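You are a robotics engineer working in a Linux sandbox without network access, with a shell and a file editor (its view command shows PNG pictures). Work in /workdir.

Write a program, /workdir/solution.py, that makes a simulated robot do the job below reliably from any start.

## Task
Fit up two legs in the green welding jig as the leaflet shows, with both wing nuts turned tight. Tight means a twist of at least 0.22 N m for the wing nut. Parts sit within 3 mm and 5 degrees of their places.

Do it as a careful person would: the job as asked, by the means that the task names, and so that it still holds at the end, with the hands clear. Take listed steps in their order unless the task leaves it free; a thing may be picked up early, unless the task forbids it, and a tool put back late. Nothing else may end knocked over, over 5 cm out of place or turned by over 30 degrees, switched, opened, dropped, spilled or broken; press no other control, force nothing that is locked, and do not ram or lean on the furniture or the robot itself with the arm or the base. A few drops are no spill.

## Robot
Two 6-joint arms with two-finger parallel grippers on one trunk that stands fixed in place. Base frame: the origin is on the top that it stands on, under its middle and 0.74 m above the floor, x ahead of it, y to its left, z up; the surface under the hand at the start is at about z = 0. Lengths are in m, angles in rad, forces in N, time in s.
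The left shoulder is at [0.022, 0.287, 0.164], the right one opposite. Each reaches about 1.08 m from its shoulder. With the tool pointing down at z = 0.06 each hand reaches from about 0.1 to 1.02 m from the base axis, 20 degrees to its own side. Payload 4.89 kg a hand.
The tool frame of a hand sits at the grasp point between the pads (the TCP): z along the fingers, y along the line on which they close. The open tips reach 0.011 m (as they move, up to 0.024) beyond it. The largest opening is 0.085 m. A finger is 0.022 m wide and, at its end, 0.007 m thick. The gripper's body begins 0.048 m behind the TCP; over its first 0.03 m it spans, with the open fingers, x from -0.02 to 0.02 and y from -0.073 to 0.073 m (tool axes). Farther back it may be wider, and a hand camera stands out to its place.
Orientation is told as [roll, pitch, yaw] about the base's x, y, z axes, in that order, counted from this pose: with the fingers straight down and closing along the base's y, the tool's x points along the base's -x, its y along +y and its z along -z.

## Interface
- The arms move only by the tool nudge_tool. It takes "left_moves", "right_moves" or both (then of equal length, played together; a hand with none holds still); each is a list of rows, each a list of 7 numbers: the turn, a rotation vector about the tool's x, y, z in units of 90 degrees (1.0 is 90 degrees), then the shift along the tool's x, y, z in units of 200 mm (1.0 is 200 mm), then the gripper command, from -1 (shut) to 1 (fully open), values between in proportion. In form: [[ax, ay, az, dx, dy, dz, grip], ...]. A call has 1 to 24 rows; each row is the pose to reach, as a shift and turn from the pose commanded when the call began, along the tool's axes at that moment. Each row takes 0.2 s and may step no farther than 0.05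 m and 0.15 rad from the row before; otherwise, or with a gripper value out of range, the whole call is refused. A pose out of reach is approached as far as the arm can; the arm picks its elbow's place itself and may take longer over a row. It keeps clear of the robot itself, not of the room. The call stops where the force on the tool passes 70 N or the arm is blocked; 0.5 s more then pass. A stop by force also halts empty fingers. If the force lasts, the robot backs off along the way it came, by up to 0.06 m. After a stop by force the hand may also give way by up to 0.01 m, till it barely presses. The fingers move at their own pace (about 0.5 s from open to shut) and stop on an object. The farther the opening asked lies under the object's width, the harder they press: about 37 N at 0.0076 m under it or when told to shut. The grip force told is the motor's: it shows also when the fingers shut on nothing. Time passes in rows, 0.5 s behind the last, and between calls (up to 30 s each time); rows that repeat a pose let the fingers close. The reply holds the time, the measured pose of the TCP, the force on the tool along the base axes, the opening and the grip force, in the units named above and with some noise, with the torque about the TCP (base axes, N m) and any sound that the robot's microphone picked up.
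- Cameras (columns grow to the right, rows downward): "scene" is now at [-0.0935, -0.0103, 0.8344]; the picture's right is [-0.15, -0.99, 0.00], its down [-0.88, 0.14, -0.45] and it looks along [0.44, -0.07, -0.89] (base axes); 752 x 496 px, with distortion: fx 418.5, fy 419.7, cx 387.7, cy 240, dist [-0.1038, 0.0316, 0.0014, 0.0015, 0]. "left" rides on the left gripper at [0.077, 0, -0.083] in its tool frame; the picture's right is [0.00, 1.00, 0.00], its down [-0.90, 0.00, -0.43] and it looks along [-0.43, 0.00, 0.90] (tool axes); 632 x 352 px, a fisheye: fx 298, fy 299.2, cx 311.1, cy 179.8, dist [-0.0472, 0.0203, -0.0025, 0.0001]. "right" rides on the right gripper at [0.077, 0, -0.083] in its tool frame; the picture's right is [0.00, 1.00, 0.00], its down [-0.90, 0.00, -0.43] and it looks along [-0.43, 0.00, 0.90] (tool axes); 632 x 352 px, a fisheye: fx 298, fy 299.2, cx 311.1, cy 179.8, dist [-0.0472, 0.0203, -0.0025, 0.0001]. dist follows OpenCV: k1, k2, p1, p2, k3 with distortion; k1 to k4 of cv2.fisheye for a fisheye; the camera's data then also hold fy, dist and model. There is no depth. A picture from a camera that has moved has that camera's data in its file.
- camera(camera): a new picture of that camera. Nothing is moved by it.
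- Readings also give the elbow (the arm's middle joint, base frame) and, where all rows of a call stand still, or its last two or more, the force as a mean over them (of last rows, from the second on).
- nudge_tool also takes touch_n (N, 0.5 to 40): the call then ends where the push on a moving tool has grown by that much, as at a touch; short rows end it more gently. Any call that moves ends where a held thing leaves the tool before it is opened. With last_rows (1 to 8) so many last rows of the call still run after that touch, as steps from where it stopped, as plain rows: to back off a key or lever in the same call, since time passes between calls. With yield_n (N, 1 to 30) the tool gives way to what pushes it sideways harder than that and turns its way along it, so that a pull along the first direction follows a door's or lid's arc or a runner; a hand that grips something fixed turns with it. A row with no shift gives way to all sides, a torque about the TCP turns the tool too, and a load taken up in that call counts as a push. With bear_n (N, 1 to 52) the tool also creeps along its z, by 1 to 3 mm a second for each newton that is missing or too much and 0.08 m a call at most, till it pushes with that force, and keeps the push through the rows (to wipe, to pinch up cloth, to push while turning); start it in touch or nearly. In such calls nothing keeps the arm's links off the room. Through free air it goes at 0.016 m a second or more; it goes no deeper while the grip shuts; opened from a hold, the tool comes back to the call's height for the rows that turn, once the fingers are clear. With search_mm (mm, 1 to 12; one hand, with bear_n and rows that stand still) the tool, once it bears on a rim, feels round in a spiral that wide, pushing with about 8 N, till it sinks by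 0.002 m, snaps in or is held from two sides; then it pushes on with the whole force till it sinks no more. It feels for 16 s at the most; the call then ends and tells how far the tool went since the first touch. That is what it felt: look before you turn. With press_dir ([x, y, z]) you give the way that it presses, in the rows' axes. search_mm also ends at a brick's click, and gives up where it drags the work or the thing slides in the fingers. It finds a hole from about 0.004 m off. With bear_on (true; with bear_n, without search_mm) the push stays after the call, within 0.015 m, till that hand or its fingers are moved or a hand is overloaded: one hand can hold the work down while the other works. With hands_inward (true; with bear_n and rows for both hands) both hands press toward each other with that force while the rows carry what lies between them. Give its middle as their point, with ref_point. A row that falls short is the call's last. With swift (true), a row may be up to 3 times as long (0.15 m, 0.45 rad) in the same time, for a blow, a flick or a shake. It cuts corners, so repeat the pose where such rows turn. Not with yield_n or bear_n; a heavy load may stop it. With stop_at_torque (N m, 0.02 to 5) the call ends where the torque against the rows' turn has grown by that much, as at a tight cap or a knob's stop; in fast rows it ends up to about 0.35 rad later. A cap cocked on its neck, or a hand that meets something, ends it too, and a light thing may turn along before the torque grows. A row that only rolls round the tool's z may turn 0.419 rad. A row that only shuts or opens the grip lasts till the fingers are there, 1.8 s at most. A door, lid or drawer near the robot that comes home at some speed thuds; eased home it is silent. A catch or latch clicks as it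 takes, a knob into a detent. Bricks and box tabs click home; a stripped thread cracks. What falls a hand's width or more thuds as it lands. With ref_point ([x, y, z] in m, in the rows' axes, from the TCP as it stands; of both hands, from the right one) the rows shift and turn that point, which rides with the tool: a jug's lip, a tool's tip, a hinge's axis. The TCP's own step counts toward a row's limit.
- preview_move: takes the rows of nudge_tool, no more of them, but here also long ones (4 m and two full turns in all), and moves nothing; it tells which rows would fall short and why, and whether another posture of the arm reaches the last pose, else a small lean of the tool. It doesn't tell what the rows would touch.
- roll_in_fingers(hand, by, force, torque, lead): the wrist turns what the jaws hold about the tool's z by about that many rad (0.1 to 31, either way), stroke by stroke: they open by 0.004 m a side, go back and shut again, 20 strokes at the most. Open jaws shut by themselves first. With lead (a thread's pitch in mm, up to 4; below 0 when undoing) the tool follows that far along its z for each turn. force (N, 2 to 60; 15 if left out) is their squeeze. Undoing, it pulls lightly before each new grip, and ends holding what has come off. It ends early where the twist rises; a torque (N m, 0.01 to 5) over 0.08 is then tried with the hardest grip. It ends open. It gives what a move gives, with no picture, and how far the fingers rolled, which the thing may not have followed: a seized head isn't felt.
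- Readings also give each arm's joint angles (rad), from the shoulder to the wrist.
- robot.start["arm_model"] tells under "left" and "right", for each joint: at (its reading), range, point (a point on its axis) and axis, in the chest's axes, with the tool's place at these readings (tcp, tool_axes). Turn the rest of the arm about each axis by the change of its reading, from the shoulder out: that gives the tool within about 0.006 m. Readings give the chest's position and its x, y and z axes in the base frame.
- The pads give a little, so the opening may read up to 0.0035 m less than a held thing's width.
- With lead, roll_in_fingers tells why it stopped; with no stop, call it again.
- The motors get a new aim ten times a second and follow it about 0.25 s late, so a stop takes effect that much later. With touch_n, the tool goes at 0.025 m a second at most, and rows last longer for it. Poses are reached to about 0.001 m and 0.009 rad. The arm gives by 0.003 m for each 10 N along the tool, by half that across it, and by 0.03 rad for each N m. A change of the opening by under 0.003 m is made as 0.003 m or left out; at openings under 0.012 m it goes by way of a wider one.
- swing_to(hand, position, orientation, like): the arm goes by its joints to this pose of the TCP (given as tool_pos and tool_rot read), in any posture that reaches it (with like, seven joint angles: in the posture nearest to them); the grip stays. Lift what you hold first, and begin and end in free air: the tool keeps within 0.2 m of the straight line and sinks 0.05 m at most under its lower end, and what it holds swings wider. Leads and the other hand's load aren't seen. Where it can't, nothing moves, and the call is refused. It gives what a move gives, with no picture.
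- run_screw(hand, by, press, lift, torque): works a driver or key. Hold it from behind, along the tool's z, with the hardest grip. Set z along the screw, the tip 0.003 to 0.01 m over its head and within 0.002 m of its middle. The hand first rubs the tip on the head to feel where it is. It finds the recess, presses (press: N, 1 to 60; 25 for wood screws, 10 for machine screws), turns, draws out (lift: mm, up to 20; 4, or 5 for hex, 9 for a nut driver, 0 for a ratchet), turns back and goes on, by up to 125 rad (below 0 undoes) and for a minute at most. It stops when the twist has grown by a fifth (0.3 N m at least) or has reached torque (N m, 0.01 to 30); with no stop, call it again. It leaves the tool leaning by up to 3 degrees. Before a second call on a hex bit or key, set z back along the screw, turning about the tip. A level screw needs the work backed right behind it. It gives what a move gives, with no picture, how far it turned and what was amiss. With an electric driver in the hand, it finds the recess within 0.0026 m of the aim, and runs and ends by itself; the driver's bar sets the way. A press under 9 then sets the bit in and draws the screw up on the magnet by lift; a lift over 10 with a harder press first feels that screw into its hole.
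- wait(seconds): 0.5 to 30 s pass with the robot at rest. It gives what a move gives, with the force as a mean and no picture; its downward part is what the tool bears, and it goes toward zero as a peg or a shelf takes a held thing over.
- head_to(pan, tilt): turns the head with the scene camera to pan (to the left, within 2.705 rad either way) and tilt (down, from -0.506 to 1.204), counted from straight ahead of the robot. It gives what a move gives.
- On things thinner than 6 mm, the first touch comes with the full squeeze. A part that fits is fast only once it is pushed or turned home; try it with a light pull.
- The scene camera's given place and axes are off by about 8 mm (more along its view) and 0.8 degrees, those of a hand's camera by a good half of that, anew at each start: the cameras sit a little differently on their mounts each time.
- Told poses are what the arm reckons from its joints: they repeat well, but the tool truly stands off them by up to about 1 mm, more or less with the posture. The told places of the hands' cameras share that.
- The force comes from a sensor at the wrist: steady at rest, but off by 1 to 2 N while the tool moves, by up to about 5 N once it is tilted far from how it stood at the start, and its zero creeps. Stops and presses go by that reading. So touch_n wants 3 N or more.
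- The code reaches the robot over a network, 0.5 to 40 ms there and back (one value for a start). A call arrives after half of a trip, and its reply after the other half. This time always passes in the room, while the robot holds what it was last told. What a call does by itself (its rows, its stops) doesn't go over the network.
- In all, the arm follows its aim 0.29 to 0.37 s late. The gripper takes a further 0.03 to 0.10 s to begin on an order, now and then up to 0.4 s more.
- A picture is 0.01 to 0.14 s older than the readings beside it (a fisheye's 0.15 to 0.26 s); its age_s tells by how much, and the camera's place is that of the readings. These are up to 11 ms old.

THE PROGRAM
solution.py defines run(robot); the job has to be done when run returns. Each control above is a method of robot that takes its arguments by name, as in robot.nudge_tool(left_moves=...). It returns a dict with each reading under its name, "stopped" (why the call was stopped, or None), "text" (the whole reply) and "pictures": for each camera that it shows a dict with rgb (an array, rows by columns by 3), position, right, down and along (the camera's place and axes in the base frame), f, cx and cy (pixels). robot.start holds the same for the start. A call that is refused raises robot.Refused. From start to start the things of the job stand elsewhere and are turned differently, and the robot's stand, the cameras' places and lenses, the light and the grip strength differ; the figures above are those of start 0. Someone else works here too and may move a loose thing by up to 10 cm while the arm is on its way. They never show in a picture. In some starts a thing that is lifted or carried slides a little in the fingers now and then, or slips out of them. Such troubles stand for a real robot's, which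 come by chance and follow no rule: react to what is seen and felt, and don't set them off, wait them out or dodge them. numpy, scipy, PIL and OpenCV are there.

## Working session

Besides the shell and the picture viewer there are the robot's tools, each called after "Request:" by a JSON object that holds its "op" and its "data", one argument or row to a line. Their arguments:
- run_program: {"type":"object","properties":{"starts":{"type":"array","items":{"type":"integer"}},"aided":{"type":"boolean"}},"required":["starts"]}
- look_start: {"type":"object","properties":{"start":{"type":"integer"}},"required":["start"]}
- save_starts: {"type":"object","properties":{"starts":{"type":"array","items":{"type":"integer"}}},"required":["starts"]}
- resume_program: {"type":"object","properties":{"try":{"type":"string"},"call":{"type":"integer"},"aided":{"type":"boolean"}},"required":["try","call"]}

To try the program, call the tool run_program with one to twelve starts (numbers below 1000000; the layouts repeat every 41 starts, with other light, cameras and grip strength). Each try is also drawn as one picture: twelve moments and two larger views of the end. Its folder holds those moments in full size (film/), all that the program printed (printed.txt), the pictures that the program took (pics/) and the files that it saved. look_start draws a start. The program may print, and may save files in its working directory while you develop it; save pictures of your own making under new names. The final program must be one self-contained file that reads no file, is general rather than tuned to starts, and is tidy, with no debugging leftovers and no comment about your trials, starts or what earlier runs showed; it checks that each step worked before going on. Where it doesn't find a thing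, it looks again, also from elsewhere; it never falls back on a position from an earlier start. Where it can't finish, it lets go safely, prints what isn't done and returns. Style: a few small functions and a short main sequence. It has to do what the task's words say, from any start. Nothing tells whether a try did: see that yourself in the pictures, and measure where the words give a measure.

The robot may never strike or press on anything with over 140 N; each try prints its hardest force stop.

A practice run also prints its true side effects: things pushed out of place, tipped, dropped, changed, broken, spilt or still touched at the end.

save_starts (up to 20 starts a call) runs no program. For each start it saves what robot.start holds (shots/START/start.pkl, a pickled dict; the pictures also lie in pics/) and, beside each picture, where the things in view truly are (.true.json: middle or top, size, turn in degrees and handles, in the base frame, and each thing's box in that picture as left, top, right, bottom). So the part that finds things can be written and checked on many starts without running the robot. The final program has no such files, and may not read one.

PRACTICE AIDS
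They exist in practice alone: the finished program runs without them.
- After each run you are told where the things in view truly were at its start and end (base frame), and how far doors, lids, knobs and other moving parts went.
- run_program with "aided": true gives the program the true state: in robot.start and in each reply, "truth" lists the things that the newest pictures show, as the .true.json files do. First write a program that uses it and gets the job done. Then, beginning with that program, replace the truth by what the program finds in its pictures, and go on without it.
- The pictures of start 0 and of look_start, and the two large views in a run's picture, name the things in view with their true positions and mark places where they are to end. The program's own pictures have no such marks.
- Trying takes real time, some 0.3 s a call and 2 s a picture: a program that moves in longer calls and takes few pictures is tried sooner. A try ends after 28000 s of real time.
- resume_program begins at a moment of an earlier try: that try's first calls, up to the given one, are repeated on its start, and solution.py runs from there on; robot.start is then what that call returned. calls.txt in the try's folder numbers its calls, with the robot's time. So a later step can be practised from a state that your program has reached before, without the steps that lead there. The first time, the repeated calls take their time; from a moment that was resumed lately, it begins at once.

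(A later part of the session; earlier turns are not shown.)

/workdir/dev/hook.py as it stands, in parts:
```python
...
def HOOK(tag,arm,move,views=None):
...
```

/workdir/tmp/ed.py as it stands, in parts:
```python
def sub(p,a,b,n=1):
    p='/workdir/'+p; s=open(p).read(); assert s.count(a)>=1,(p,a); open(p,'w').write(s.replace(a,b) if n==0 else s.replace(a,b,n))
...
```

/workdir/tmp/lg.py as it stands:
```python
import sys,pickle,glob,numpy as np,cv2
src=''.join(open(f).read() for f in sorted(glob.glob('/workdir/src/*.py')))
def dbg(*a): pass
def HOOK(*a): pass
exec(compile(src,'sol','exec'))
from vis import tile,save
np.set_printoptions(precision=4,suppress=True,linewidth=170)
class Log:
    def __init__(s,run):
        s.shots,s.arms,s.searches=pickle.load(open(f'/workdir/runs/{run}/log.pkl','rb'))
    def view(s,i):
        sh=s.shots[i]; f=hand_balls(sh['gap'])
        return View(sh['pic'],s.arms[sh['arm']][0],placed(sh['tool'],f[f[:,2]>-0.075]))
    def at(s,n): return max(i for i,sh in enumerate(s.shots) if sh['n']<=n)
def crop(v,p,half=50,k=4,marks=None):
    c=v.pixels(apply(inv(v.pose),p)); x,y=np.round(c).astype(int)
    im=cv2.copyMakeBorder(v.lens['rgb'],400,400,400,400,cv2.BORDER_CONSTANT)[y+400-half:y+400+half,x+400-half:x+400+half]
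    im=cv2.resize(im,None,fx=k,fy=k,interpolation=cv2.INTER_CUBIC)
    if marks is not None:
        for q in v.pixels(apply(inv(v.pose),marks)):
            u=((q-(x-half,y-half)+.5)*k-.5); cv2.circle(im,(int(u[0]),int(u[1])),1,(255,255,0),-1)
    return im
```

```bash
cd /workdir; sed -n 850,1240p solution.py
```

```text
    return sorted(found, key=lambda move: move.cost + cell.doubt * cell.dice.random())


def can_turn(arm, T, room):
    """Whether the tool has room for a half turn clockwise from T."""
    return all(clearance(arm, T @ pose(rz=turn), 0.055, room) > 0.005 for turn in np.linspace(0, pi, 19))


def free_spots(cell, thing, stance):
    """Goals (extra cost, pose) on bare table for a thing that is to rest in this stance."""
    room, jig, spots = cell.room(thing), cell.arms[0].jig, []
    need = max(half.max() for _, half in thing.kind.boxes) + 0.02
    for x, y in itertools.product(np.arange(0.12, 0.58, 0.02), np.arange(-0.48, 0.49, 0.02)):
        ball = np.array([[x, y, 0.01, need]])
        spare = min(room.gap(ball), *(ball_gap(ball, arm.fixtures) - 0.08 for arm in cell.arms))
        if spare > 0:
            T = pose(x, y)
            spots.append((0.3 * apart(T, thing.pose) + 0.3 * apart(T, jig) + 0.5 * np.exp(-spare / 0.025), T))
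    chosen = []
    for cost, T in sorted(spots, key=lambda item: item[0]):
        if len(chosen) < 8 and all(apart(T, other) > 0.1 for _, other in chosen):
            chosen.append((cost, T))
    return [(cost, T @ pose(rz=turn) @ stance) for cost, T in chosen for turn in np.arange(8) * pi / 4]


def ways(cell, thing, place, stops):
    """Moves that start the thing on its way into the jig, with a stop on the table for each (rest, lean)."""
    if not stops:
        turns = 12 if thing.kind is NUT else thing.kind.rests[0].turns
        yield from moves(cell, thing, [(0, place @ pose(rz=2 * pi * k / turns)) for k in range(turns)], True)
        return
    start, tried, (rest, lean) = thing.pose, [], stops[0]
    for move in moves(cell, thing, free_spots(cell, thing, rest.pose @ lean), False):
        above = hover(move.goal @ move.hold)
        if not any(move.goal is goal for goal in tried) and cell.route(move.arm, above, move.arm.park):
            tried.append(move.goal)
            result = Thing(thing.kind, rest, move.goal @ inv(lean))
            thing.pose = result.pose
            onward = next(ways(cell, thing, place, stops[1:]), None)
            thing.pose = start
            if onward:
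                yield replace(move, cost=move.cost + onward.cost, result=result)


def next_move(cell, things, place):
    """The easiest next move for one of the things, or None. One that lies badly is first put elsewhere as it is."""
    found, upright = [], things[0].kind.rests[0]
    for skip in (1, 0):
        for thing in things:
            side = thing.side
            stops = [(side, UPRIGHT)]
            if side is not upright:
                stops.append((upright, UPRIGHT if side.lean is None else side.lean))
            if not (skip and thing.perched):
                found += itertools.islice(ways(cell, thing, place, stops[skip:]), 4)
        if any(move.cost < (1 if move.thing.side is upright else 1.6) for move in found):
            break
    return min(found, key=lambda move: move.cost + cell.doubt * cell.dice.random(), default=None)


def clearing_move(cell, things, place):
    """If it is other loose parts that hem the things in, a move that puts one of those further off; else None."""
    def distance(T):
        return min(apart(T, thing.pose) for thing in things)

    known = cell.things
    near = [other for other in known if other.kind.grips and other not in things and distance(other.pose) < 0.2]
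    cell.things = [other for other in known if other not in near]
    helps = near and next_move(cell, things, place)
    cell.things = known
    for other in sorted(near, key=lambda other: distance(other.pose)) if helps else []:
        goals = [(cost, T) for cost, T in free_spots(cell, other, other.side.pose) if distance(T) > 0.22]
        for move in moves(cell, other, goals, False):
            return replace(move, result=Thing(other.kind, other.side, move.goal))
    return None


def plan_push(cell, thing):
    """An arm, and poses in which its shut fingers push the thing to a roomier spot."""
    def worth(shifts):
        """More for many grasps at the end of the push, less for a long one and for things in its way."""
        there = replace(thing, pose=shifts[-1] @ thing.pose)
        choice = len(list(itertools.islice(pinches(cell, there, others, LEANS), 16)))
        rubs = sum(others.gap(placed(shift, balls)) < 0 for shift in shifts)
        return choice and 2 + choice ** 0.5 - rubs / 2 - len(shifts) / 20 + 4 * cell.doubt * cell.dice.random()

    room, others, middle = cell.room(), cell.room(thing), (thing.pose @ thing.kind.boxes[0][0])[:3, 3]
    balls, height = outer_balls(thing.kind, inv(raised(thing.pose, 4 * MM))), max(middle[2] - 5 * MM, 1.5 * MM)
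    paths = [between(UPRIGHT, pose(length * np.cos(angle), length * np.sin(angle)), 0.01)
             for length in (0.045, 0.08, 0.12) for angle in np.arange(16) * pi / 8 if thing.top[2] < 0.1]
    for merit, shifts in sorted(((worth(shifts), shifts) for shifts in paths), key=lambda item: -item[0]):
        way = shifts[0][:3, 3] / norm(shifts[0][:3, 3])
        x, y, _ = middle + way * (((balls[:, :3] - middle) @ way).min() - 0.018)
        for tilt, arm, turn in itertools.product((0, 0.45, -0.45, 0.8, -0.8, 1), cell.arms, np.arange(16) * pi / 8):
            T = pose(x, y, height + 0.01 * abs(tilt), rz=turn) @ pose(ry=tilt) @ DOWN @ pose(z=-finger_reach(0))
            poses = [T, *(shift @ T for shift in shifts)]
            if (merit > 0 and T[:3, 2] @ way > -0.15 and strain(arm, T, 0, room) < np.inf
                    and all(clearance(arm, S, 0, others) > 0 for S in poses)
                    and all(cell.route(arm, hover(S), arm.park) for S in (T, poses[-1]))):
                return arm, poses
    thing.lost = True
    raise Trouble("no way to take it was found")


# ---------------------------------------------------------------- handling the parts

THREAD, PITCH, TIGHT = 7.3 * MM, 1.25 * MM, 0.4


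def vantage(cell, arm, point, near, then):
    """A pose from which the hand's camera sees the point well, turned much like `near`, on the way to `then`."""
    room, poses = cell.room(), []
    for lean, way, turn in itertools.product((0, 0.3, 0.55), *[np.arange(8) * pi / 4] * 2):
        T = pose(*point, lean * np.cos(way), lean * np.sin(way)) @ pose(rz=heading(near) + turn) @ DOWN
        T = T @ pose(-0.05, 0.05 * arm.side, -0.11)
        poses.append((lean + 0.05 * norm(vector(inv(near) @ T)[3:]) + arm.failures(T), T))
    for _, T in sorted(poses, key=lambda item: item[0]):
        if clearance(arm, T, arm.opening, room) > 0.008 and cell.route(arm, arm.aim, T) and cell.route(arm, T, then):
            return T
    raise Trouble("it cannot be looked at")


def measure(cell, arm, thing, above):
    """Look at a thing from two sides, ending at `above`, and bring its pose up to date."""
    views = [cell.view_from(arm, vantage(cell, arm, thing.top, above, above)), cell.view_from(arm, above)]
    (x, y, _), rest, was = thing.top, thing.rest, thing.pose
    overhead = Overhead(views, (x - 0.015, x + 0.015, y - 0.015, y + 0.015), MM)
    found = overhead.detect(moved(pose(-x, -y) @ was, rest.edges), np.arange(-0.8, 0.81, 0.05))
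    score, T = found[0] if found else (0, pose(x, y))
    T, support = refine(views, rest.edges, T @ pose(-x, -y) @ was, rest.play, (4, 2))
    thing.pose, thing.lost = T, score + support < 1.1
    thing.lost |= cell.clashes(thing)
    if thing.lost:
        raise Trouble("it is not where it was")


def perches(kind):
    """The ways in which a dropped thing may lie on other things, in steps that raise its rim by 1 cm."""
    rests = []
    for rest in [*{tuple(rest.pose[2, :3].round()): rest for rest in kind.rests[::-1]}.values(), *kind.askew]:
        steps = 0.01 / np.clip(abs(apply(rest.pose, rest.edges[:, :3])[:, :2]).max(0), MM, None)
        tips = [np.arange(-int(0.75 / step), 0.75 / step) * step for step in steps]
        rests += [rest.perched(pose(z=z, rx=rx, ry=ry))
                  for z, ry, rx in itertools.product(np.arange(0.003, 0.07, 0.006), *tips)]
    return rests


def look_for(cell, thing):
    """Search close to where a thing was lost, on the table and on top of other things, and then everywhere."""
    x, y = thing.top[:2] + cell.dice.uniform(-1, 1, 2) * np.clip(cell.doubt - 0.1, 0, 0.1)
    arm, views, kind = min(cell.arms, key=lambda arm: apart(arm.tool, thing.pose)), [], thing.kind
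    for way in np.arange(5) * 0.4 * pi + cell.dice.random():
        point = x - 0.04 * np.cos(way), y - 0.04 * np.sin(way), 0.13 if kind is LONG_BAR else 0.08
        with contextlib.suppress(Trouble):
            views.append(cell.view_from(arm, vantage(cell, arm, point, pose(rz=way) @ DOWN, arm.aim)))
    area = x - 0.13, x + 0.13, y - 0.13, y + 0.13
    if views:
        cell.note(views, kind, kind.rests, area, 0.73 + cell.doubt / 3, 1.5 * MM)
        cell.note(views, kind, perches(kind), area, 0.6)
    if thing in cell.things:
        cell.survey()
    if thing in cell.things:
        raise Trouble("it was not found again")


def holds(move):
    return move.arm.opening == 0 and abs(move.arm.gap - move.grip.width) < 3 * MM


def close_on(cell, move):
    """Look at the thing and shut the fingers on it."""
    arm, thing = move.arm, move.thing
    arm.opening = opening(move.grip)
    measure(cell, arm, thing, hover(thing.pose @ move.hold))
    move.hold, _ = grasp(thing, move.grip, move.lean, move.goal)
    goal = thing.pose @ move.hold
    if clearance(arm, goal, arm.opening, cell.room(thing), slack=0.03) < -MM:
        raise Trouble("it lies otherwise than it seemed")
    if not (arm.move(raised(goal, 0.03)) and arm.move(goal, step=0.004, touch_n=6)):
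        arm.blocked.append(hover(goal))
        back_off(arm)
        raise Trouble("the fingers met something on the way down")
    if thing.top[2] < 5 * MM:  # the tips move out as the fingers shut, so they must know where the table is
        arm.move(raised(goal, -0.008), step=0.001, touch_n=3)
        arm.move(raised(arm.tool, finger_reach(move.grip.width - 2 * MM) - finger_reach(arm.opening)))
    cell.held = move
    arm.grip(0)
    if not holds(move):
        raise Trouble("the fingers did not close on it")
    x, _, z, _, lean, _ = vector(inv(goal) @ arm.tool)
    move.hold = move.hold @ pose(x, 0, z, ry=lean)


def take(cell, move):
    """Grasp the thing and lift it clear."""
    close_on(cell, move)
    move.arm.load = outer_balls(move.thing.kind, move.hold)
    if not (back_off(move.arm) and holds(move)):
        raise Trouble("it slipped from the fingers")


def back_off(arm):
    """Lift what is held straight up, or draw empty fingers out along their length."""
    clear = raised(arm.aim, 0.03) if len(arm.load) else arm.aim @ pose(z=-0.04)
    return arm.follow(between(arm.aim, clear, 0.008) + between(clear, hover(arm.aim)))


def let_go(cell, spread):
    """Open the fingers by so much and draw them out."""
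    arm, cell.held = cell.held.arm, None
    arm.load = EMPTY
    arm.grip(min(arm.gap + spread, MAX_GAP))
    back_off(arm)


def set_down(cell, move):
    """Put the held thing on the table."""
    arm, goal = move.arm, move.goal @ move.hold
    cell.travel(arm, hover(goal), move.thing)
    if arm.move(raised(goal, 0.03)) and arm.move(raised(goal, 0.01), step=0.005, touch_n=6):
        arm.move(raised(goal, -0.015), step=0.0015, touch_n=3)
    if arm.tool[2, 3] > goal[2, 3] + 0.02 or not holds(move):
        raise Trouble("it did not come to rest on the table")
    move.thing.pose, move.thing.rest = move.result.pose, move.result.rest
    let_go(cell, ELBOW_ROOM)


def push(cell, thing):
    """Move a thing that is too hemmed in to be taken to where there is more room."""
    arm, poses = plan_push(cell, thing)
    arm.opening = 0
    cell.travel(arm, hover(poses[0]))
    if not (arm.move(raised(poses[0], 0.03)) and arm.move(poses[0], step=0.004, touch_n=6)
            and arm.follow(poses, touch_n=8)):
        arm.blocked += [hover(poses[0])] * 2
    thing.pose, thing.lost = pose(*(arm.tool - poses[0])[:2, 3]) @ thing.pose, True
    cell.doubt += 0.05
    back_off(arm)


def lower_into(move, seat, search_mm):
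    """Lower the held part till it bears, feeling for the opening if it stops short; True if it seems to be home.

    A part that has slid in the fingers is home while the tool is still above its seat.
    """
    arm, kind = move.arm, move.thing.kind
    if arm.move(raised(seat, 0.01 if kind is NUT else 0.025), step=0.005, touch_n=8):
        arm.move(raised(seat, -0.002), step=0.002, touch_n=8)
    if holds(move) and kind is not NUT:
        arm.stay(8, bear_n=8, yield_n=3)
    before, high = np.inf, arm.tool[2, 3] - seat[2, 3]
    home, slide = high < 1.5 * MM and kind is not NUT, 22 * MM if kind is LONG_BAR else 7 * MM
    while search_mm and holds(move) and not home and high < before - 4 * MM:
        arm.stay(3, bear_n=8, search_mm=search_mm)
        before, high = high, arm.tool[2, 3] - seat[2, 3]
        home = "sank" in str(arm.stopped) and high < (slide if high > before - 4 * MM else 1.5 * MM)
    if not holds(move):
        raise Trouble("it slipped from the fingers")
    return (home or not search_mm and high < slide) and apart(arm.tool, seat) < (4 if kind is NUT else 7) * MM


def screw_down(arm, seat, height):
    """Turn the nut in the fingers, which is `height` above its seat, by half turns until it is tight."""
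    for stroke in range(1, 19):
        start = arm.tool
        arm.nudge([(0, 0, PITCH * k / 48, 0, 0, pi * k / 24) for k in range(1, 25)], stop_at_torque=0.3)
        if not arm.stopped:
            seat = pose(*(start + arm.tool)[:2, 3] / 2 - seat[:2, 3]) @ seat
        for _ in range(round((pi - abs(vector(inv(start) @ arm.aim)[5])) / 0.07)):
            if arm.torque[2] < TIGHT:
                arm.nudge([(0, 0, 0, 0, 0, 0.07)] * 3)
        if arm.torque[2] >= TIGHT:
            return
        arm.grip(0.052)
        start = raised(seat, max(height - stroke * PITCH / 2, 0))
        halfway = start @ pose(rz=pi / 2)
        if not arm.follow(between(arm.aim, halfway, spin=0.14) + between(halfway, start, spin=0.14)):
            break
        arm.grip(0)
        if abs(arm.gap - NUT.grips[0].width) > 3 * MM:
            break
    raise Trouble("the nut did not get tight")


def leave(cell, move, height):
    """Let go of a part in the jig, a nut once it is tight, and look how it sits."""
    arm, thing = move.arm, move.thing
    place = arm.jig @ inv(cell.arms[0].jig) @ move.goal
    arm.load = EMPTY
    if thing.kind is NUT:
        screw_down(arm, place @ move.hold, height)
        place, thing.tight = pose(*place[:3, 3], rz=heading(arm.tool @ inv(move.hold))), True
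    thing.pose, thing.rest = place, thing.kind.rests[0].perched()
    let_go(cell, 5 * MM)
    measure(cell, arm, thing, arm.aim)
    if thing.kind is LONG_BAR:  # the pictures tell where its top is, the holder where its foot is
        lean = Rotation.align_vectors([thing.top - place[:3, 3]], [thing.pose[:3, 2]])[0].as_rotvec()
        thing.pose = pose(*thing.top, *lean) @ pose(*-thing.top) @ thing.pose
    thing.pose = cell.arms[0].jig @ inv(arm.jig) @ thing.pose


def fit(cell, move):
    """Put the held part in its place in the jig."""
    arm, thing = move.arm, move.thing
    seat = arm.jig @ inv(cell.arms[0].jig) @ move.goal @ move.hold
    above = raised(seat, 0.067 - move.goal[2, 3])
    cell.travel(arm, above, thing)
    for search_mm in (3, 5, 0):
        if lower_into(move, raised(seat, THREAD) if thing.kind is NUT else seat, search_mm):
            return leave(cell, move, THREAD)
        arm.move(above, step=0.008)
    raise Trouble("it did not go home")


def tighten(cell, nut, place):
    """Go on with a nut that is already on its stud."""
    for move in moves(cell, nut, [(0, pose(*place[:3, 3], rz=heading(nut.pose)))], True)[:1]:
        close_on(cell, move)
        return leave(cell, move, np.clip(nut.pose[2, 3] - place[2, 3], 0, THREAD))
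    raise Trouble("there is no room to turn it")


def is_home(thing, place):
    off, period = inv(place) @ thing.pose, 2 * pi / thing.kind.rests[0].turns
    done = thing.tight if thing.kind is NUT else abs((heading(off) + period / 2) % period - period / 2) < 0.08
    return done and norm(off[:3, 3]) < 2.7 * MM and off[2, 2] > np.cos(0.08)


def free_hand(cell):
    """After a mishap, put back what is still held, or note where it was lost."""
    move = cell.held
    if move and holds(move) and len(move.arm.load):
        with contextlib.suppress(Trouble):
            set_down(cell, replace(move, goal=move.thing.pose, result=move.thing))
    if cell.held:
        move.thing.pose, move.thing.lost = move.arm.tool @ inv(move.hold), True
        with contextlib.suppress(Trouble):
            let_go(cell, ELBOW_ROOM)


def advance(cell, kind, place):
    """Take the next step toward having a part of this kind in its place; True once it is there."""
    if not any(thing.kind is kind for thing in cell.things):
        cell.survey(max(0.7 - cell.doubt / 3, 0.55))
    things = [thing for thing in cell.things if thing.kind is kind]
    if not things:
        raise Trouble("none was found")
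    place = cell.arms[0].jig @ place
    for thing in things:
        if thing.lost:
            return look_for(cell, thing)
        if is_home(thing, place):
            cell.things.remove(thing)
            cell.fitted.append(thing)
            return True
        if kind is NUT and apart(thing.pose, place) < 4 * MM and thing.pose[2, 2] > 0.95:
            return tighten(cell, thing, place)
    things = [thing for thing in things if thing.perched] or things
    move = next_move(cell, things, place) or clearing_move(cell, things, place)
    if not move:
        return push(cell, cell.dice.choice(things))
    take(cell, move)
    return set_down(cell, move) if move.result else fit(cell, move)


def do_step(cell, kind, place):
    """Keep at one part, through mishaps, until it is seen in its place; False if that doesn't come about."""
    for _ in range(24):
        try:
            if advance(cell, kind, place):
                cell.doubt = 0.0
                return True
        except Trouble as trouble:
            cell.doubt += 0.05
            free_hand(cell)
    return False


def run(robot):
    cell = Cell(robot)
    for number, (kind, place) in enumerate(STEPS):
        if not do_step(cell, kind, place):
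            print("Not fitted:", ", ".join(kind.name for kind, _ in STEPS[number:]))
            break
    for arm in cell.arms:
        with contextlib.suppress(Trouble):
            cell.travel(arm, arm.park)
```

```bash
cd /workdir; cat release.sh; grep -n "trouble" src/*.py; cat tmp/lint.py; cat tmp/sum.py | head -80
```

```text
#!/bin/bash
# final program: sources without the development hooks
cd /workdir; cat src/*.py | grep -v '^ *dbg(\|^ *HOOK(\|SPY(robot)' > solution.py; python3 -m py_compile solution.py && wc -l solution.py
src/g_act.py:284:        except Trouble as trouble:
src/g_act.py:285:            dbg('TROUBLE', kind.name, trouble)
import ast,collections,re,builtins
s=open('/workdir/solution.py').read(); T=ast.parse(s)
for i,l in enumerate(s.split('\n'),1):
    if len(l)>120: print('long',i,len(l),l.strip()[:60])
W=collections.Counter(re.findall(r'\w+',s))
for n in ast.walk(T):
    if isinstance(n,(ast.FunctionDef,ast.ClassDef)):
        if W[n.name]<2 and n.name!='run': print('unused',n.name)
        if isinstance(n,ast.FunctionDef):
            st={x.id for x in ast.walk(n) if isinstance(x,ast.Name) and isinstance(x.ctx,ast.Store)}|{a.arg for a in n.args.args}
            ld={x.id for x in ast.walk(n) if isinstance(x,ast.Name) and isinstance(x.ctx,ast.Load)}
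            if st-ld-{'_','self'}: print('local',n.name,st-ld-{'_'})
            if n.end_lineno-n.lineno>22: print('big',n.name,n.end_lineno-n.lineno)
    if isinstance(n,ast.Attribute) and isinstance(n.ctx,ast.Store) and W[n.attr]<2: print('attr',n.attr)
for n in T.body:
    if isinstance(n,ast.Assign):
        for x in ast.walk(n):
            if isinstance(x,ast.Name) and isinstance(x.ctx,ast.Store) and W[x.id]<2: print('const',x.id)
    if isinstance(n,(ast.Import,ast.ImportFrom)):
        for a in n.names:
            if W[a.asname or a.name]<2: print('import',a.name)
print('no docstring:',[n.name for n in ast.walk(T) if isinstance(n,ast.FunctionDef) and not ast.get_docstring(n) and n.end_lineno-n.lineno>3])
import sys,glob,re
# compact summary of dev logs: sum.py RUNNO [-v]
for d in sorted(glob.glob(f'/workdir/runs/{int(sys.argv[1]):03d}_start*'),key=lambda s:int(s.split('start')[1])):
    if len(sys.argv)>2 and d.split('start')[1] not in sys.argv[2:]: continue
    cnt=0
    print('==',d.split('/')[-1]); n='0'; last=''; o=[]; tq=[]; turns=0
    try: L=open(d+'/dev.txt').read().split('\n')
    except FileNotFoundError: continue
    for l in L:
        if l.startswith('#'):
            n=l.split()[0]
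            if re.search('thud|crack|sound',l): print('  ',n,'SOUND',l[l.find('gap'):][:150])
            continue
        w=l.split()
        if not w: continue
        if w[0]=='MOVE': last=l
        if w[0] in('TROUBLE','DROPPED') and (cnt:=cnt+1)<9: print('  ',n,l[8:100],'|',last[5:65] if w[0]=='TROUBLE' else '')
        if w[0]=='MEASURE':
            s=[float(x) for x in re.findall(r' (\d\.\d+)',l[:l.find('[')])]
            if len(s)==2 and sum(s)<1.4 and cnt<9: print('  ',n,l)
        if w[0]=='TURN': turns=int(w[1])
        if w[0] in('TURN','CREEP'): tz=l.split('[')[1].split(']')[0].split()[2]
        if w[0]=='TRUTH':
            v=[float(x) for x in l.split('[')[1].split(']')[0].split()]
            o.append(f"{sum(x*x for x in v)**.5:.1f}"+(f"({turns},{tz})" if 'nut' in last else ''))
    print('   off',*o)
```

```bash
cd /workdir/tmp; python3 - <<'E'
from ed import sub
sub('../src/g_act.py',"""            dbg('TROUBLE', kind.name, trouble)
""","""            dbg('TROUBLE', kind.name, trouble)
            print(f"Trouble with a {kind.name}: {trouble}.")
""")
E
cd ..; ./release.sh; python3 tmp/lint.py; sleep 540; tail -qn 1 tmp/pa.txt tmp/pb.txt | cut -c1-60
```

```text
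1236 solution.py
big plan_push 24
no docstring: ['run', '__init__', '__init__', 'read', '__init__']
32 l r r r r <lg0 30 c0.9>l r r <rg1 55 c1.2>r <rg1 45 c1.7>
29 l l l l <lg0 15 c0.6>l <lg1 30 c0.9>l r r <rg4 15 c1.8><rTraceback (most recent call last):
  File "<stdin>", line 2, in <module>
  File "/workdir/tmp/ed.py", line 2, in sub
    p='/workdir/'+p; s=open(p).read(); assert s.count(a)>=1,(p,a); open(p,'w').write(s.replace(a,b) if n==0 else s.replace(a,b,n))
                       ~~~~^^^
FileNotFoundError: [Errno 2] No such file or directory: '/workdir/../src/g_act.py'
```

```bash
cd /workdir/tmp; python3 - <<'E'
from ed import sub
sub('src/g_act.py',"""            dbg('TROUBLE', kind.name, trouble)
""","""            dbg('TROUBLE', kind.name, trouble)
            print(f"Trouble with a {kind.name}: {trouble}.")
""")
E
cd ..; ./release.sh; python3 tmp/lint.py; tail -n 24 solution.py; while pgrep -f plan.py >/dev/null; do sleep 10; done; grep -c "" tmp/p[ab].txt; grep "FAIL\|NOROUTE\|NOVANT\|LOOP" tmp/p[ab].txt
```

```text
1237 solution.py
big plan_push 24
no docstring: ['run', '__init__', '__init__', 'read', '__init__']

def do_step(cell, kind, place):
    """Keep at one part, through mishaps, until it is seen in its place; False if that doesn't come about."""
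    for _ in range(24):
        try:
            if advance(cell, kind, place):
                cell.doubt = 0.0
                return True
        except Trouble as trouble:
            print(f"Trouble with a {kind.name}: {trouble}.")
            cell.doubt += 0.05
            free_hand(cell)
    return False


def run(robot):
    cell = Cell(robot)
    for number, (kind, place) in enumerate(STEPS):
        if not do_step(cell, kind, place):
            print("Not fitted:", ", ".join(kind.name for kind, _ in STEPS[number:]))
            break
    for arm in cell.arms:
        with contextlib.suppress(Trouble):
            cell.travel(arm, arm.park)
tmp/pa.txt:21
tmp/pb.txt:20
```

```bash
cd /workdir; pgrep -f plan.py; grep -c "" tmp/p[ab].txt; grep "FAIL\|NOROUTE\|NOVANT\|LOOP" tmp/p[ab].txt; grep -c "dbg(\|HOOK(\|SPY\|truth" solution.py; ls runs | tail -n 8
```

```text
tmp/pa.txt:21
tmp/pb.txt:20
0
040_start89
041_start18
042_start100
042_start42
042_start43
042_start44
042_start45
042_start94
```

Request:
{"op": "run_program", "data": {
  "starts": [1001,1008,1015,1022,1029,1036],
  "aided": false
}}

```text
start 1001: the program ran to its end; ended at 1137 s after 549 calls; force stops 0; side effects: none; picture: runs/043_start1001/film.png
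truly, at the start (base frame, m): fixing plate middle [0.454, 0.28, 0.02], turned -76.0 degrees; short bar middle [0.169, 0.301, 0.008], turned -98.0 degrees; short bar middle [0.138, 0.222, 0.008], turned -122.0 degrees; long bar middle [0.482, -0.154, 0.065], turned -95.0 degrees; clamp bridge middle [0.182, 0.056, 0.01], turned 27.0 degrees; fixing plate middle [0.476, 0.193, 0.02], turned -76.0 degrees; short bar middle [0.327, 0.214, 0.008], turned -117.0 degrees; short bar middle [0.188, 0.14, 0.008], turned -121.0 degrees; long bar middle [0.477, -0.213, 0.065], turned -95.0 degrees; clamp bridge middle [0.303, -0.299, 0.01], turned 25.0 degrees; wing nut middle [0.263, -0.385, 0.009], turned -100.0 degrees; leaflet middle [0.631, -0.085, 0.133], turned -91.0 degrees; post block middle [0.479, -0.183, 0.014], turned -95.0 degrees; plate stand middle [0.465, 0.237, 0.012], turned -76.0 degrees
truly, at the end (base frame, m): fixing plate middle [0.343, 0.027, 0.026], turned -90.0 degrees; short bar middle [0.38, -0.14, 0.032], turned -180.0 degrees; short bar middle [0.33, -0.09, 0.032], turned -90.0 degrees; long bar middle [0.38, -0.09, 0.084], turned -90.0 degrees; clamp bridge middle [0.343, 0.027, 0.038], turned 45.0 degrees; fixing plate middle [0.343, -0.128, 0.026], turned -90.0 degrees; short bar middle [0.38, 0.039, 0.032], turned 0.0 degrees; short bar middle [0.33, -0.01, 0.032], turned 90.0 degrees; long bar middle [0.38, -0.01, 0.084], turned -90.0 degrees; clamp bridge middle [0.343, -0.127, 0.038], turned 135.0 degrees; wing nut middle [0.343, 0.027, 0.06], turned 105.0 degrees; wing nut middle [0.343, -0.127, 0.06], turned 113.0 degrees; plate stand middle [0.465, 0.237, 0.012], turned -76.0 degrees

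start 1008: the program ran to its end; ended at 1330 s after 620 calls; force stops 0; side effects: none; picture: runs/043_start1008/film.png
truly, at the start (base frame, m): fixing plate middle [0.383, 0.311, 0.02], turned -101.0 degrees; short bar middle [0.162, 0.309, 0.008], turned -106.0 degrees; short bar middle [0.153, 0.229, 0.008], turned -61.0 degrees; long bar middle [0.466, -0.267, 0.065], turned -84.0 degrees; clamp bridge middle [0.239, -0.367, 0.01], turned 159.0 degrees; fixing plate middle [0.366, 0.222, 0.02], turned -101.0 degrees; short bar middle [0.255, 0.211, 0.008], turned -80.0 degrees; short bar middle [0.17, 0.054, 0.008], turned -70.0 degrees; long bar middle [0.473, -0.326, 0.065], turned -84.0 degrees; clamp bridge middle [0.206, -0.081, 0.01], turned 139.0 degrees; wing nut middle [0.34, -0.351, 0.009], turned 83.0 degrees; wing nut middle [0.218, -0.438, 0.009], turned 51.0 degrees; leaflet middle [0.548, 0.056, 0.133], turned -87.0 degrees; post block middle [0.469, -0.297, 0.014], turned -84.0 degrees; plate stand middle [0.375, 0.267, 0.012], turned -101.0 degrees
truly, at the end (base frame, m): fixing plate middle [0.343, 0.027, 0.026], turned -90.0 degrees; short bar middle [0.33, -0.091, 0.032], turned -90.0 degrees; short bar middle [0.38, -0.14, 0.032], turned 1.0 degrees; long bar middle [0.38, -0.09, 0.084], turned 0.0 degrees; clamp bridge middle [0.342, -0.127, 0.038], turned -45.0 degrees; fixing plate middle [0.342, -0.127, 0.026], turned -179.0 degrees; short bar middle [0.331, -0.01, 0.032], turned 90.0 degrees; short bar middle [0.38, 0.039, 0.032], turned 0.0 degrees; long bar middle [0.38, -0.01, 0.084], turned -90.0 degrees; clamp bridge middle [0.342, 0.028, 0.038], turned 45.0 degrees; wing nut middle [0.343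, 0.027, 0.06], turned 15.0 degrees; wing nut middle [0.343, -0.127, 0.06], turned -116.0 degrees; post block middle [0.469, -0.295, 0.014], turned -84.0 degrees; plate stand middle [0.375, 0.267, 0.012], turned -101.0 degrees
Trouble with a wing nut: stopped in row 5 (right hand): the held thing left the tool; the commanded pose is now the measured one.

start 1015: the program ran to its end; ended at 1522 s after 675 calls; force stops 0; side effects: none; picture: runs/043_start1015/film.png
truly, at the start (base frame, m): fixing plate middle [0.376, 0.393, 0.02], turned -97.0 degrees; long bar middle [0.485, -0.164, 0.065], turned -83.0 degrees; clamp bridge middle [0.1, -0.173, 0.01], turned 78.0 degrees; fixing plate middle [0.365, 0.304, 0.02], turned -97.0 degrees; short bar middle [0.165, 0.214, 0.008], turned -100.0 degrees; short bar middle [0.243, 0.286, 0.008], turned -99.0 degrees; long bar middle [0.493, -0.224, 0.065], turned -83.0 degrees; clamp bridge middle [0.385, -0.296, 0.01], turned 74.0 degrees; wing nut middle [0.411, -0.117, 0.009], turned -161.0 degrees; wing nut middle [0.581, -0.218, 0.009], turned 115.0 degrees; post block middle [0.489, -0.194, 0.014], turned -83.0 degrees; leaflet middle [0.552, 0.166, 0.133], turned -85.0 degrees; plate stand middle [0.371, 0.349, 0.012], turned -97.0 degrees
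truly, at the end (base frame, m): fixing plate middle [0.344, 0.127, 0.026], turned -90.0 degrees; short bar middle [0.331, 0.01, 0.032], turned -90.0 degrees; short bar middle [0.38, -0.039, 0.032], turned 180.0 degrees; long bar middle [0.38, 0.01, 0.084], turned -180.0 degrees; clamp bridge middle [0.342, -0.027, 0.038], turned -45.0 degrees; fixing plate middle [0.343, -0.028, 0.026], turned -91.0 degrees; short bar middle [0.331, 0.089, 0.032], turned -90.0 degrees; short bar middle [0.38, 0.139, 0.032], turned -180.0 degrees; long bar middle [0.38, 0.09, 0.084], turned 90.0 degrees; clamp bridge middle [0.344, 0.127, 0.038], turned 45.0 degrees; wing nut middle [0.343, -0.027, 0.06], turned 125.0 degrees; wing nut middle [0.343, 0.127, 0.06], turned 92.0 degrees; plate stand middle [0.371, 0.349, 0.012], turned -97.0 degrees; leaflet middle [0.552, 0.166, 0.133], turned -85.0 degrees
Trouble with a clamp bridge: stopped in row 7 (right hand): the held thing left the tool; the commanded pose is now the measured one.

start 1022: the program ran to its end; ended at 1357 s after 610 calls; force stops 0; side effects: none; picture: runs/043_start1022/film.png
truly, at the start (base frame, m): fixing plate middle [0.494, 0.377, 0.02], turned -105.0 degrees; short bar middle [0.366, 0.446, 0.008], turned -111.0 degrees; short bar middle [0.311, 0.38, 0.008], turned -87.0 degrees; long bar middle [0.425, -0.174, 0.065], turned -126.0 degrees; clamp bridge middle [0.188, -0.029, 0.01], turned 121.0 degrees; fixing plate middle [0.47, 0.29, 0.02], turned -105.0 degrees; short bar middle [0.294, 0.343, 0.008], turned -86.0 degrees; short bar middle [0.249, 0.262, 0.008], turned -123.0 degrees; long bar middle [0.389, -0.223, 0.065], turned -126.0 degrees; clamp bridge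 middle [0.176, -0.316, 0.01], turned -55.0 degrees; wing nut middle [0.371, -0.315, 0.009], turned -49.0 degrees; wing nut middle [0.476, -0.031, 0.009], turned -124.0 degrees; leaflet middle [0.625, -0.024, 0.133], turned -88.0 degrees; post block middle [0.407, -0.198, 0.014], turned -126.0 degrees; plate stand middle [0.482, 0.333, 0.012], turned -105.0 degrees
truly, at the end (base frame, m): fixing plate middle [0.343, -0.027, 0.026], turned -90.0 degrees; short bar middle [0.331, 0.09, 0.032], turned 90.0 degrees; short bar middle [0.33, 0.009, 0.032], turned 90.0 degrees; long bar middle [0.38, 0.01, 0.084], turned 90.0 degrees; clamp bridge middle [0.343, 0.127, 0.038], turned 45.0 degrees; fixing plate middle [0.344, 0.127, 0.026], turned -90.0 degrees; short bar middle [0.38, -0.04, 0.032], turned 0.0 degrees; short bar middle [0.38, 0.139, 0.032], turned 0.0 degrees; long bar middle [0.38, 0.09, 0.084], turned 90.0 degrees; clamp bridge middle [0.343, -0.027, 0.038], turned 135.0 degrees; wing nut middle [0.343, 0.127, 0.06], turned 95.0 degrees; wing nut middle [0.343, -0.027, 0.06], turned 155.0 degrees; plate stand middle [0.482, 0.333, 0.012], turned -105.0 degrees; post block middle [0.408, -0.199, 0.014], turned -126.0 degrees
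Trouble with a short bar: the fingers did not close on it.

start 1029: the program ran to its end; ended at 1390 s after 642 calls; force stops 0; side effects: none; picture: runs/043_start1029/film.png
truly, at the start (base frame, m): fixing plate middle [0.38, 0.311, 0.02], turned -62.0 degrees; short bar middle [0.198, 0.343, 0.008], turned -103.0 degrees; short bar middle [0.198, 0.248, 0.008], turned -103.0 degrees; long bar middle [0.417, -0.272, 0.065], turned -117.0 degrees; clamp bridge middle [0.454, -0.08, 0.01], turned -124.0 degrees; fixing plate middle [0.422, 0.231, 0.02], turned -62.0 degrees; short bar middle [0.162, 0.173, 0.008], turned -79.0 degrees; short bar middle [0.263, 0.196, 0.008], turned -109.0 degrees; long bar middle [0.39, -0.326, 0.065], turned -117.0 degrees; clamp bridge middle [0.253, -0.252, 0.01], turned 138.0 degrees; wing nut middle [0.255, -0.404, 0.009], turned -7.0 degrees; wing nut middle [0.182, -0.446, 0.009], turned -131.0 degrees; leaflet middle [0.649, -0.028, 0.133], turned -94.0 degrees; post block middle [0.403, -0.299, 0.014], turned -117.0 degrees; plate stand middle [0.401, 0.271, 0.012], turned -62.0 degrees
truly, at the end (base frame, m): fixing plate middle [0.342, 0.027, 0.026], turned -91.0 degrees; short bar middle [0.38, -0.139, 0.032], turned 0.0 degrees; short bar middle [0.331, -0.09, 0.032], turned 90.0 degrees; long bar middle [0.38, -0.09, 0.084], turned 90.0 degrees; clamp bridge middle [0.344, 0.028, 0.038], turned 45.0 degrees; fixing plate middle [0.343, -0.127, 0.026], turned 0.0 degrees; short bar middle [0.38, 0.039, 0.032], turned 0.0 degrees; short bar middle [0.331, -0.01, 0.032], turned 90.0 degrees; long bar middle [0.38, -0.01, 0.084], turned 90.0 degrees; clamp bridge middle [0.343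, -0.126, 0.038], turned -45.0 degrees; wing nut middle [0.343, 0.027, 0.06], turned 86.0 degrees; wing nut middle [0.343, -0.127, 0.06], turned 156.0 degrees; post block middle [0.404, -0.299, 0.014], turned -116.0 degrees; plate stand middle [0.401, 0.271, 0.012], turned -62.0 degrees
Trouble with a short bar: the fingers did not close on it.

start 1036: the program ran to its end; ended at 1270 s after 606 calls; force stops 0; side effects: none; picture: runs/043_start1036/film.png
truly, at the start (base frame, m): fixing plate middle [0.366, 0.365, 0.02], turned -74.0 degrees; short bar middle [0.17, 0.364, 0.008], turned -63.0 degrees; short bar middle [0.273, 0.365, 0.008], turned -116.0 degrees; long bar middle [0.42, -0.195, 0.065], turned -124.0 degrees; clamp bridge middle [0.16, -0.108, 0.01], turned -173.0 degrees; fixing plate middle [0.391, 0.279, 0.02], turned -74.0 degrees; short bar middle [0.275, 0.312, 0.008], turned -90.0 degrees; short bar middle [0.163, 0.202, 0.008], turned -89.0 degrees; long bar middle [0.386, -0.244, 0.065], turned -124.0 degrees; clamp bridge middle [0.455, 0.012, 0.01], turned 3.0 degrees; wing nut middle [0.58, -0.292, 0.009], turned 17.0 degrees; wing nut middle [0.281, -0.294, 0.009], turned 115.0 degrees; leaflet middle [0.636, 0.015, 0.133], turned -89.0 degrees; post block middle [0.403, -0.22, 0.014], turned -124.0 degrees
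truly, at the end (base frame, m): fixing plate middle [0.343, 0.127, 0.026], turned -90.0 degrees; short bar middle [0.38, -0.039, 0.032], turned 0.0 degrees; short bar middle [0.331, 0.09, 0.032], turned -90.0 degrees; long bar middle [0.38, 0.01, 0.084], turned 90.0 degrees; clamp bridge middle [0.343, 0.128, 0.038], turned 45.0 degrees; fixing plate middle [0.343, -0.027, 0.026], turned 0.0 degrees; short bar middle [0.38, 0.139, 0.032], turned 0.0 degrees; short bar middle [0.331, 0.01, 0.032], turned -90.0 degrees; long bar middle [0.38, 0.09, 0.084], turned -90.0 degrees; clamp bridge middle [0.342, -0.026, 0.038], turned 135.0 degrees; wing nut middle [0.343, 0.127, 0.06], turned 93.0 degrees; wing nut middle [0.343, -0.027, 0.06], turned -91.0 degrees; plate stand middle [0.379, 0.322, 0.012], turned -74.0 degrees; post block middle [0.402, -0.219, 0.014], turned -124.0 degrees
Trouble with a wing nut: the fingers met something on the way down.
Trouble with a wing nut: the fingers did not close on it.
```

View /workdir/runs/043_start1015/film.png

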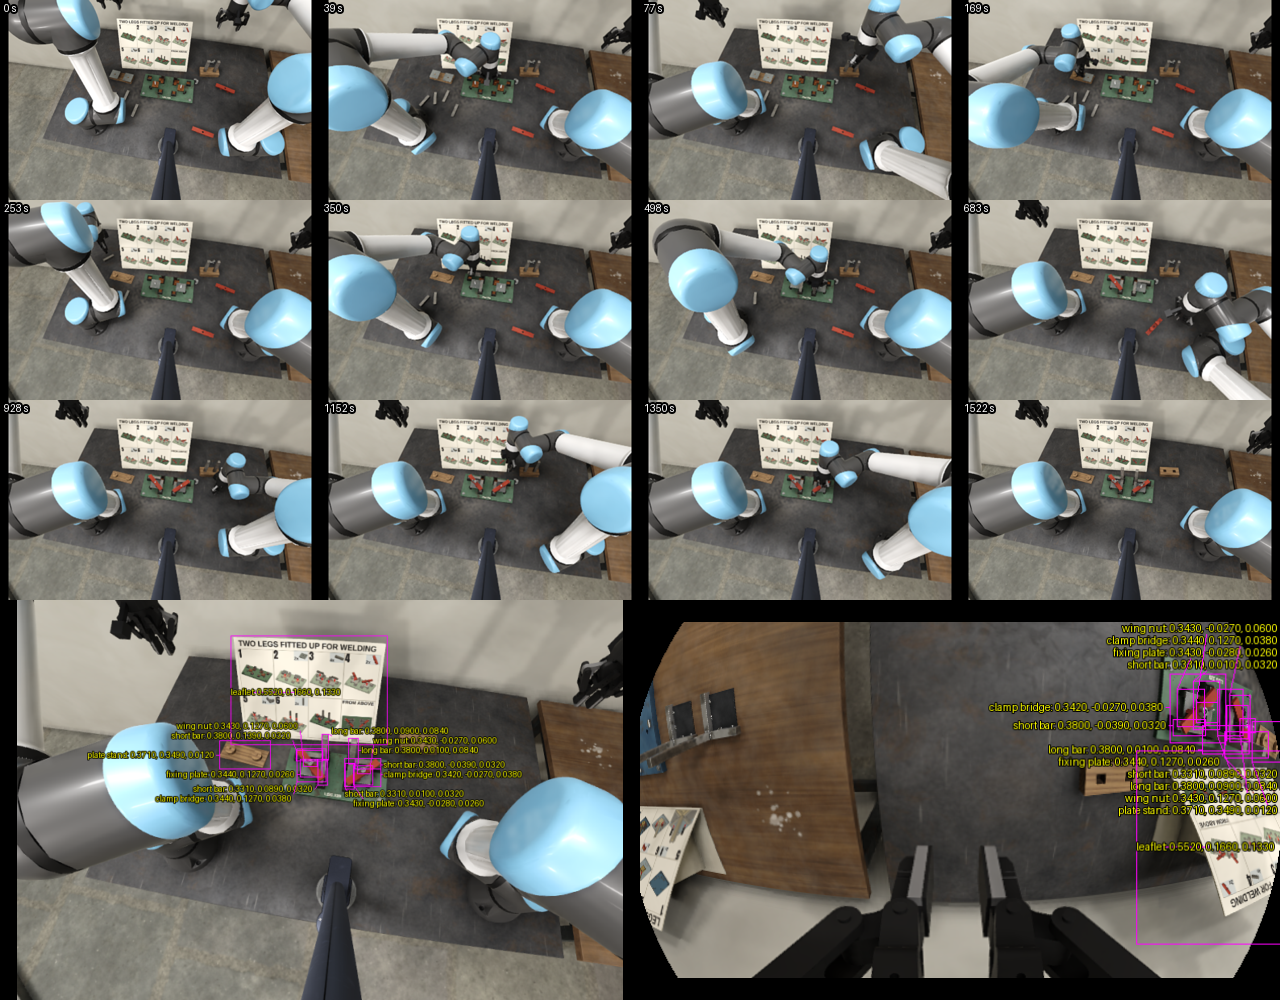

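```bash
cd /workdir; ls runs/043_start1015 runs/043_start1015/film; head -c 1500 runs/043_start1015/calls.txt; echo; grep -n -i "thud\|crack\|left the tool" runs/043_*/calls.txt | cut -c1-250 | head -20
```

```text
runs/043_start1015:
calls.txt
film
film.png
pics
printed.txt
solution.py

runs/043_start1015/film:
00_0s.png
01_39s.png
02_77s.png
03_169s.png
04_253s.png
05_350s.png
06_498s.png
07_683s.png
08_928s.png
09_1152s.png
10_1350s.png
11_1522s.png
1 3.1 s nudge_tool
2 6.2 s nudge_tool
3 7.2 s wait
4 7.2 s camera
5 12.0 s nudge_tool
6 13.0 s wait
7 13.0 s camera
8 17.3 s nudge_tool
9 18.3 s wait
10 18.3 s camera
11 22.2 s nudge_tool
12 23.2 s wait
13 23.2 s camera
14 26.7 s nudge_tool
15 27.7 s wait
16 27.7 s camera
17 30.4 s nudge_tool
18 31.4 s wait
19 31.4 s camera
20 34.1 s nudge_tool
21 35.1 s wait
22 35.1 s camera
23 38.9 s nudge_tool
24 39.9 s wait
25 39.9 s camera
26 43.6 s nudge_tool
27 44.6 s wait
28 44.6 s camera
29 49.5 s nudge_tool
30 52.8 s nudge_tool
31 53.8 s wait
32 53.8 s camera
33 58.5 s nudge_tool
34 59.5 s wait
35 59.5 s camera
36 63.9 s nudge_tool
37 64.8 s wait
38 64.8 s camera
39 68.8 s nudge_tool
40 69.8 s wait
41 69.8 s camera
42 73.3 s nudge_tool
43 74.3 s wait
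44 74.3 s camera
45 77.0 s nudge_tool
46 78.0 s wait
47 78.0 s camera
48 80.8 s nudge_tool
49 81.8 s wait
50 81.8 s camera
51 85.5 s nudge_tool
52 86.5 s wait
53 86.5 s camera
54 90.4 s nudge_tool
55 91.4 s wait
56 91.4 s camera
57 126.5 s nudge_tool
58 131.2 s nudge_tool
59 132.2 s wait
60 132.2 s camera
61 134.1 s nudge_tool
62 135.1 s wait
63 135.1 s camera
64 136.2 s nudge_tool
65 138.5 s nudge_tool
66 140.5 s nudge_tool
67 142.4 s nudge_tool
68 146.1 s nudge_tool
69 147.6 s nudge_tool
70 151.1 s nudge_tool
71 153.4 s nudge_tool
72 155.1 s nudge_tool
73 157.2 s nudge_tool
74 158.7 s nudge_tool
75 159.7 s wait
76 159.7 s camera
77 161.2 s nudge_tool
78 162.2 s wait
79 162.2 s camera
80 165.9 s nudge_tool
81 166.9 s wait
82 166.9 s ca
```

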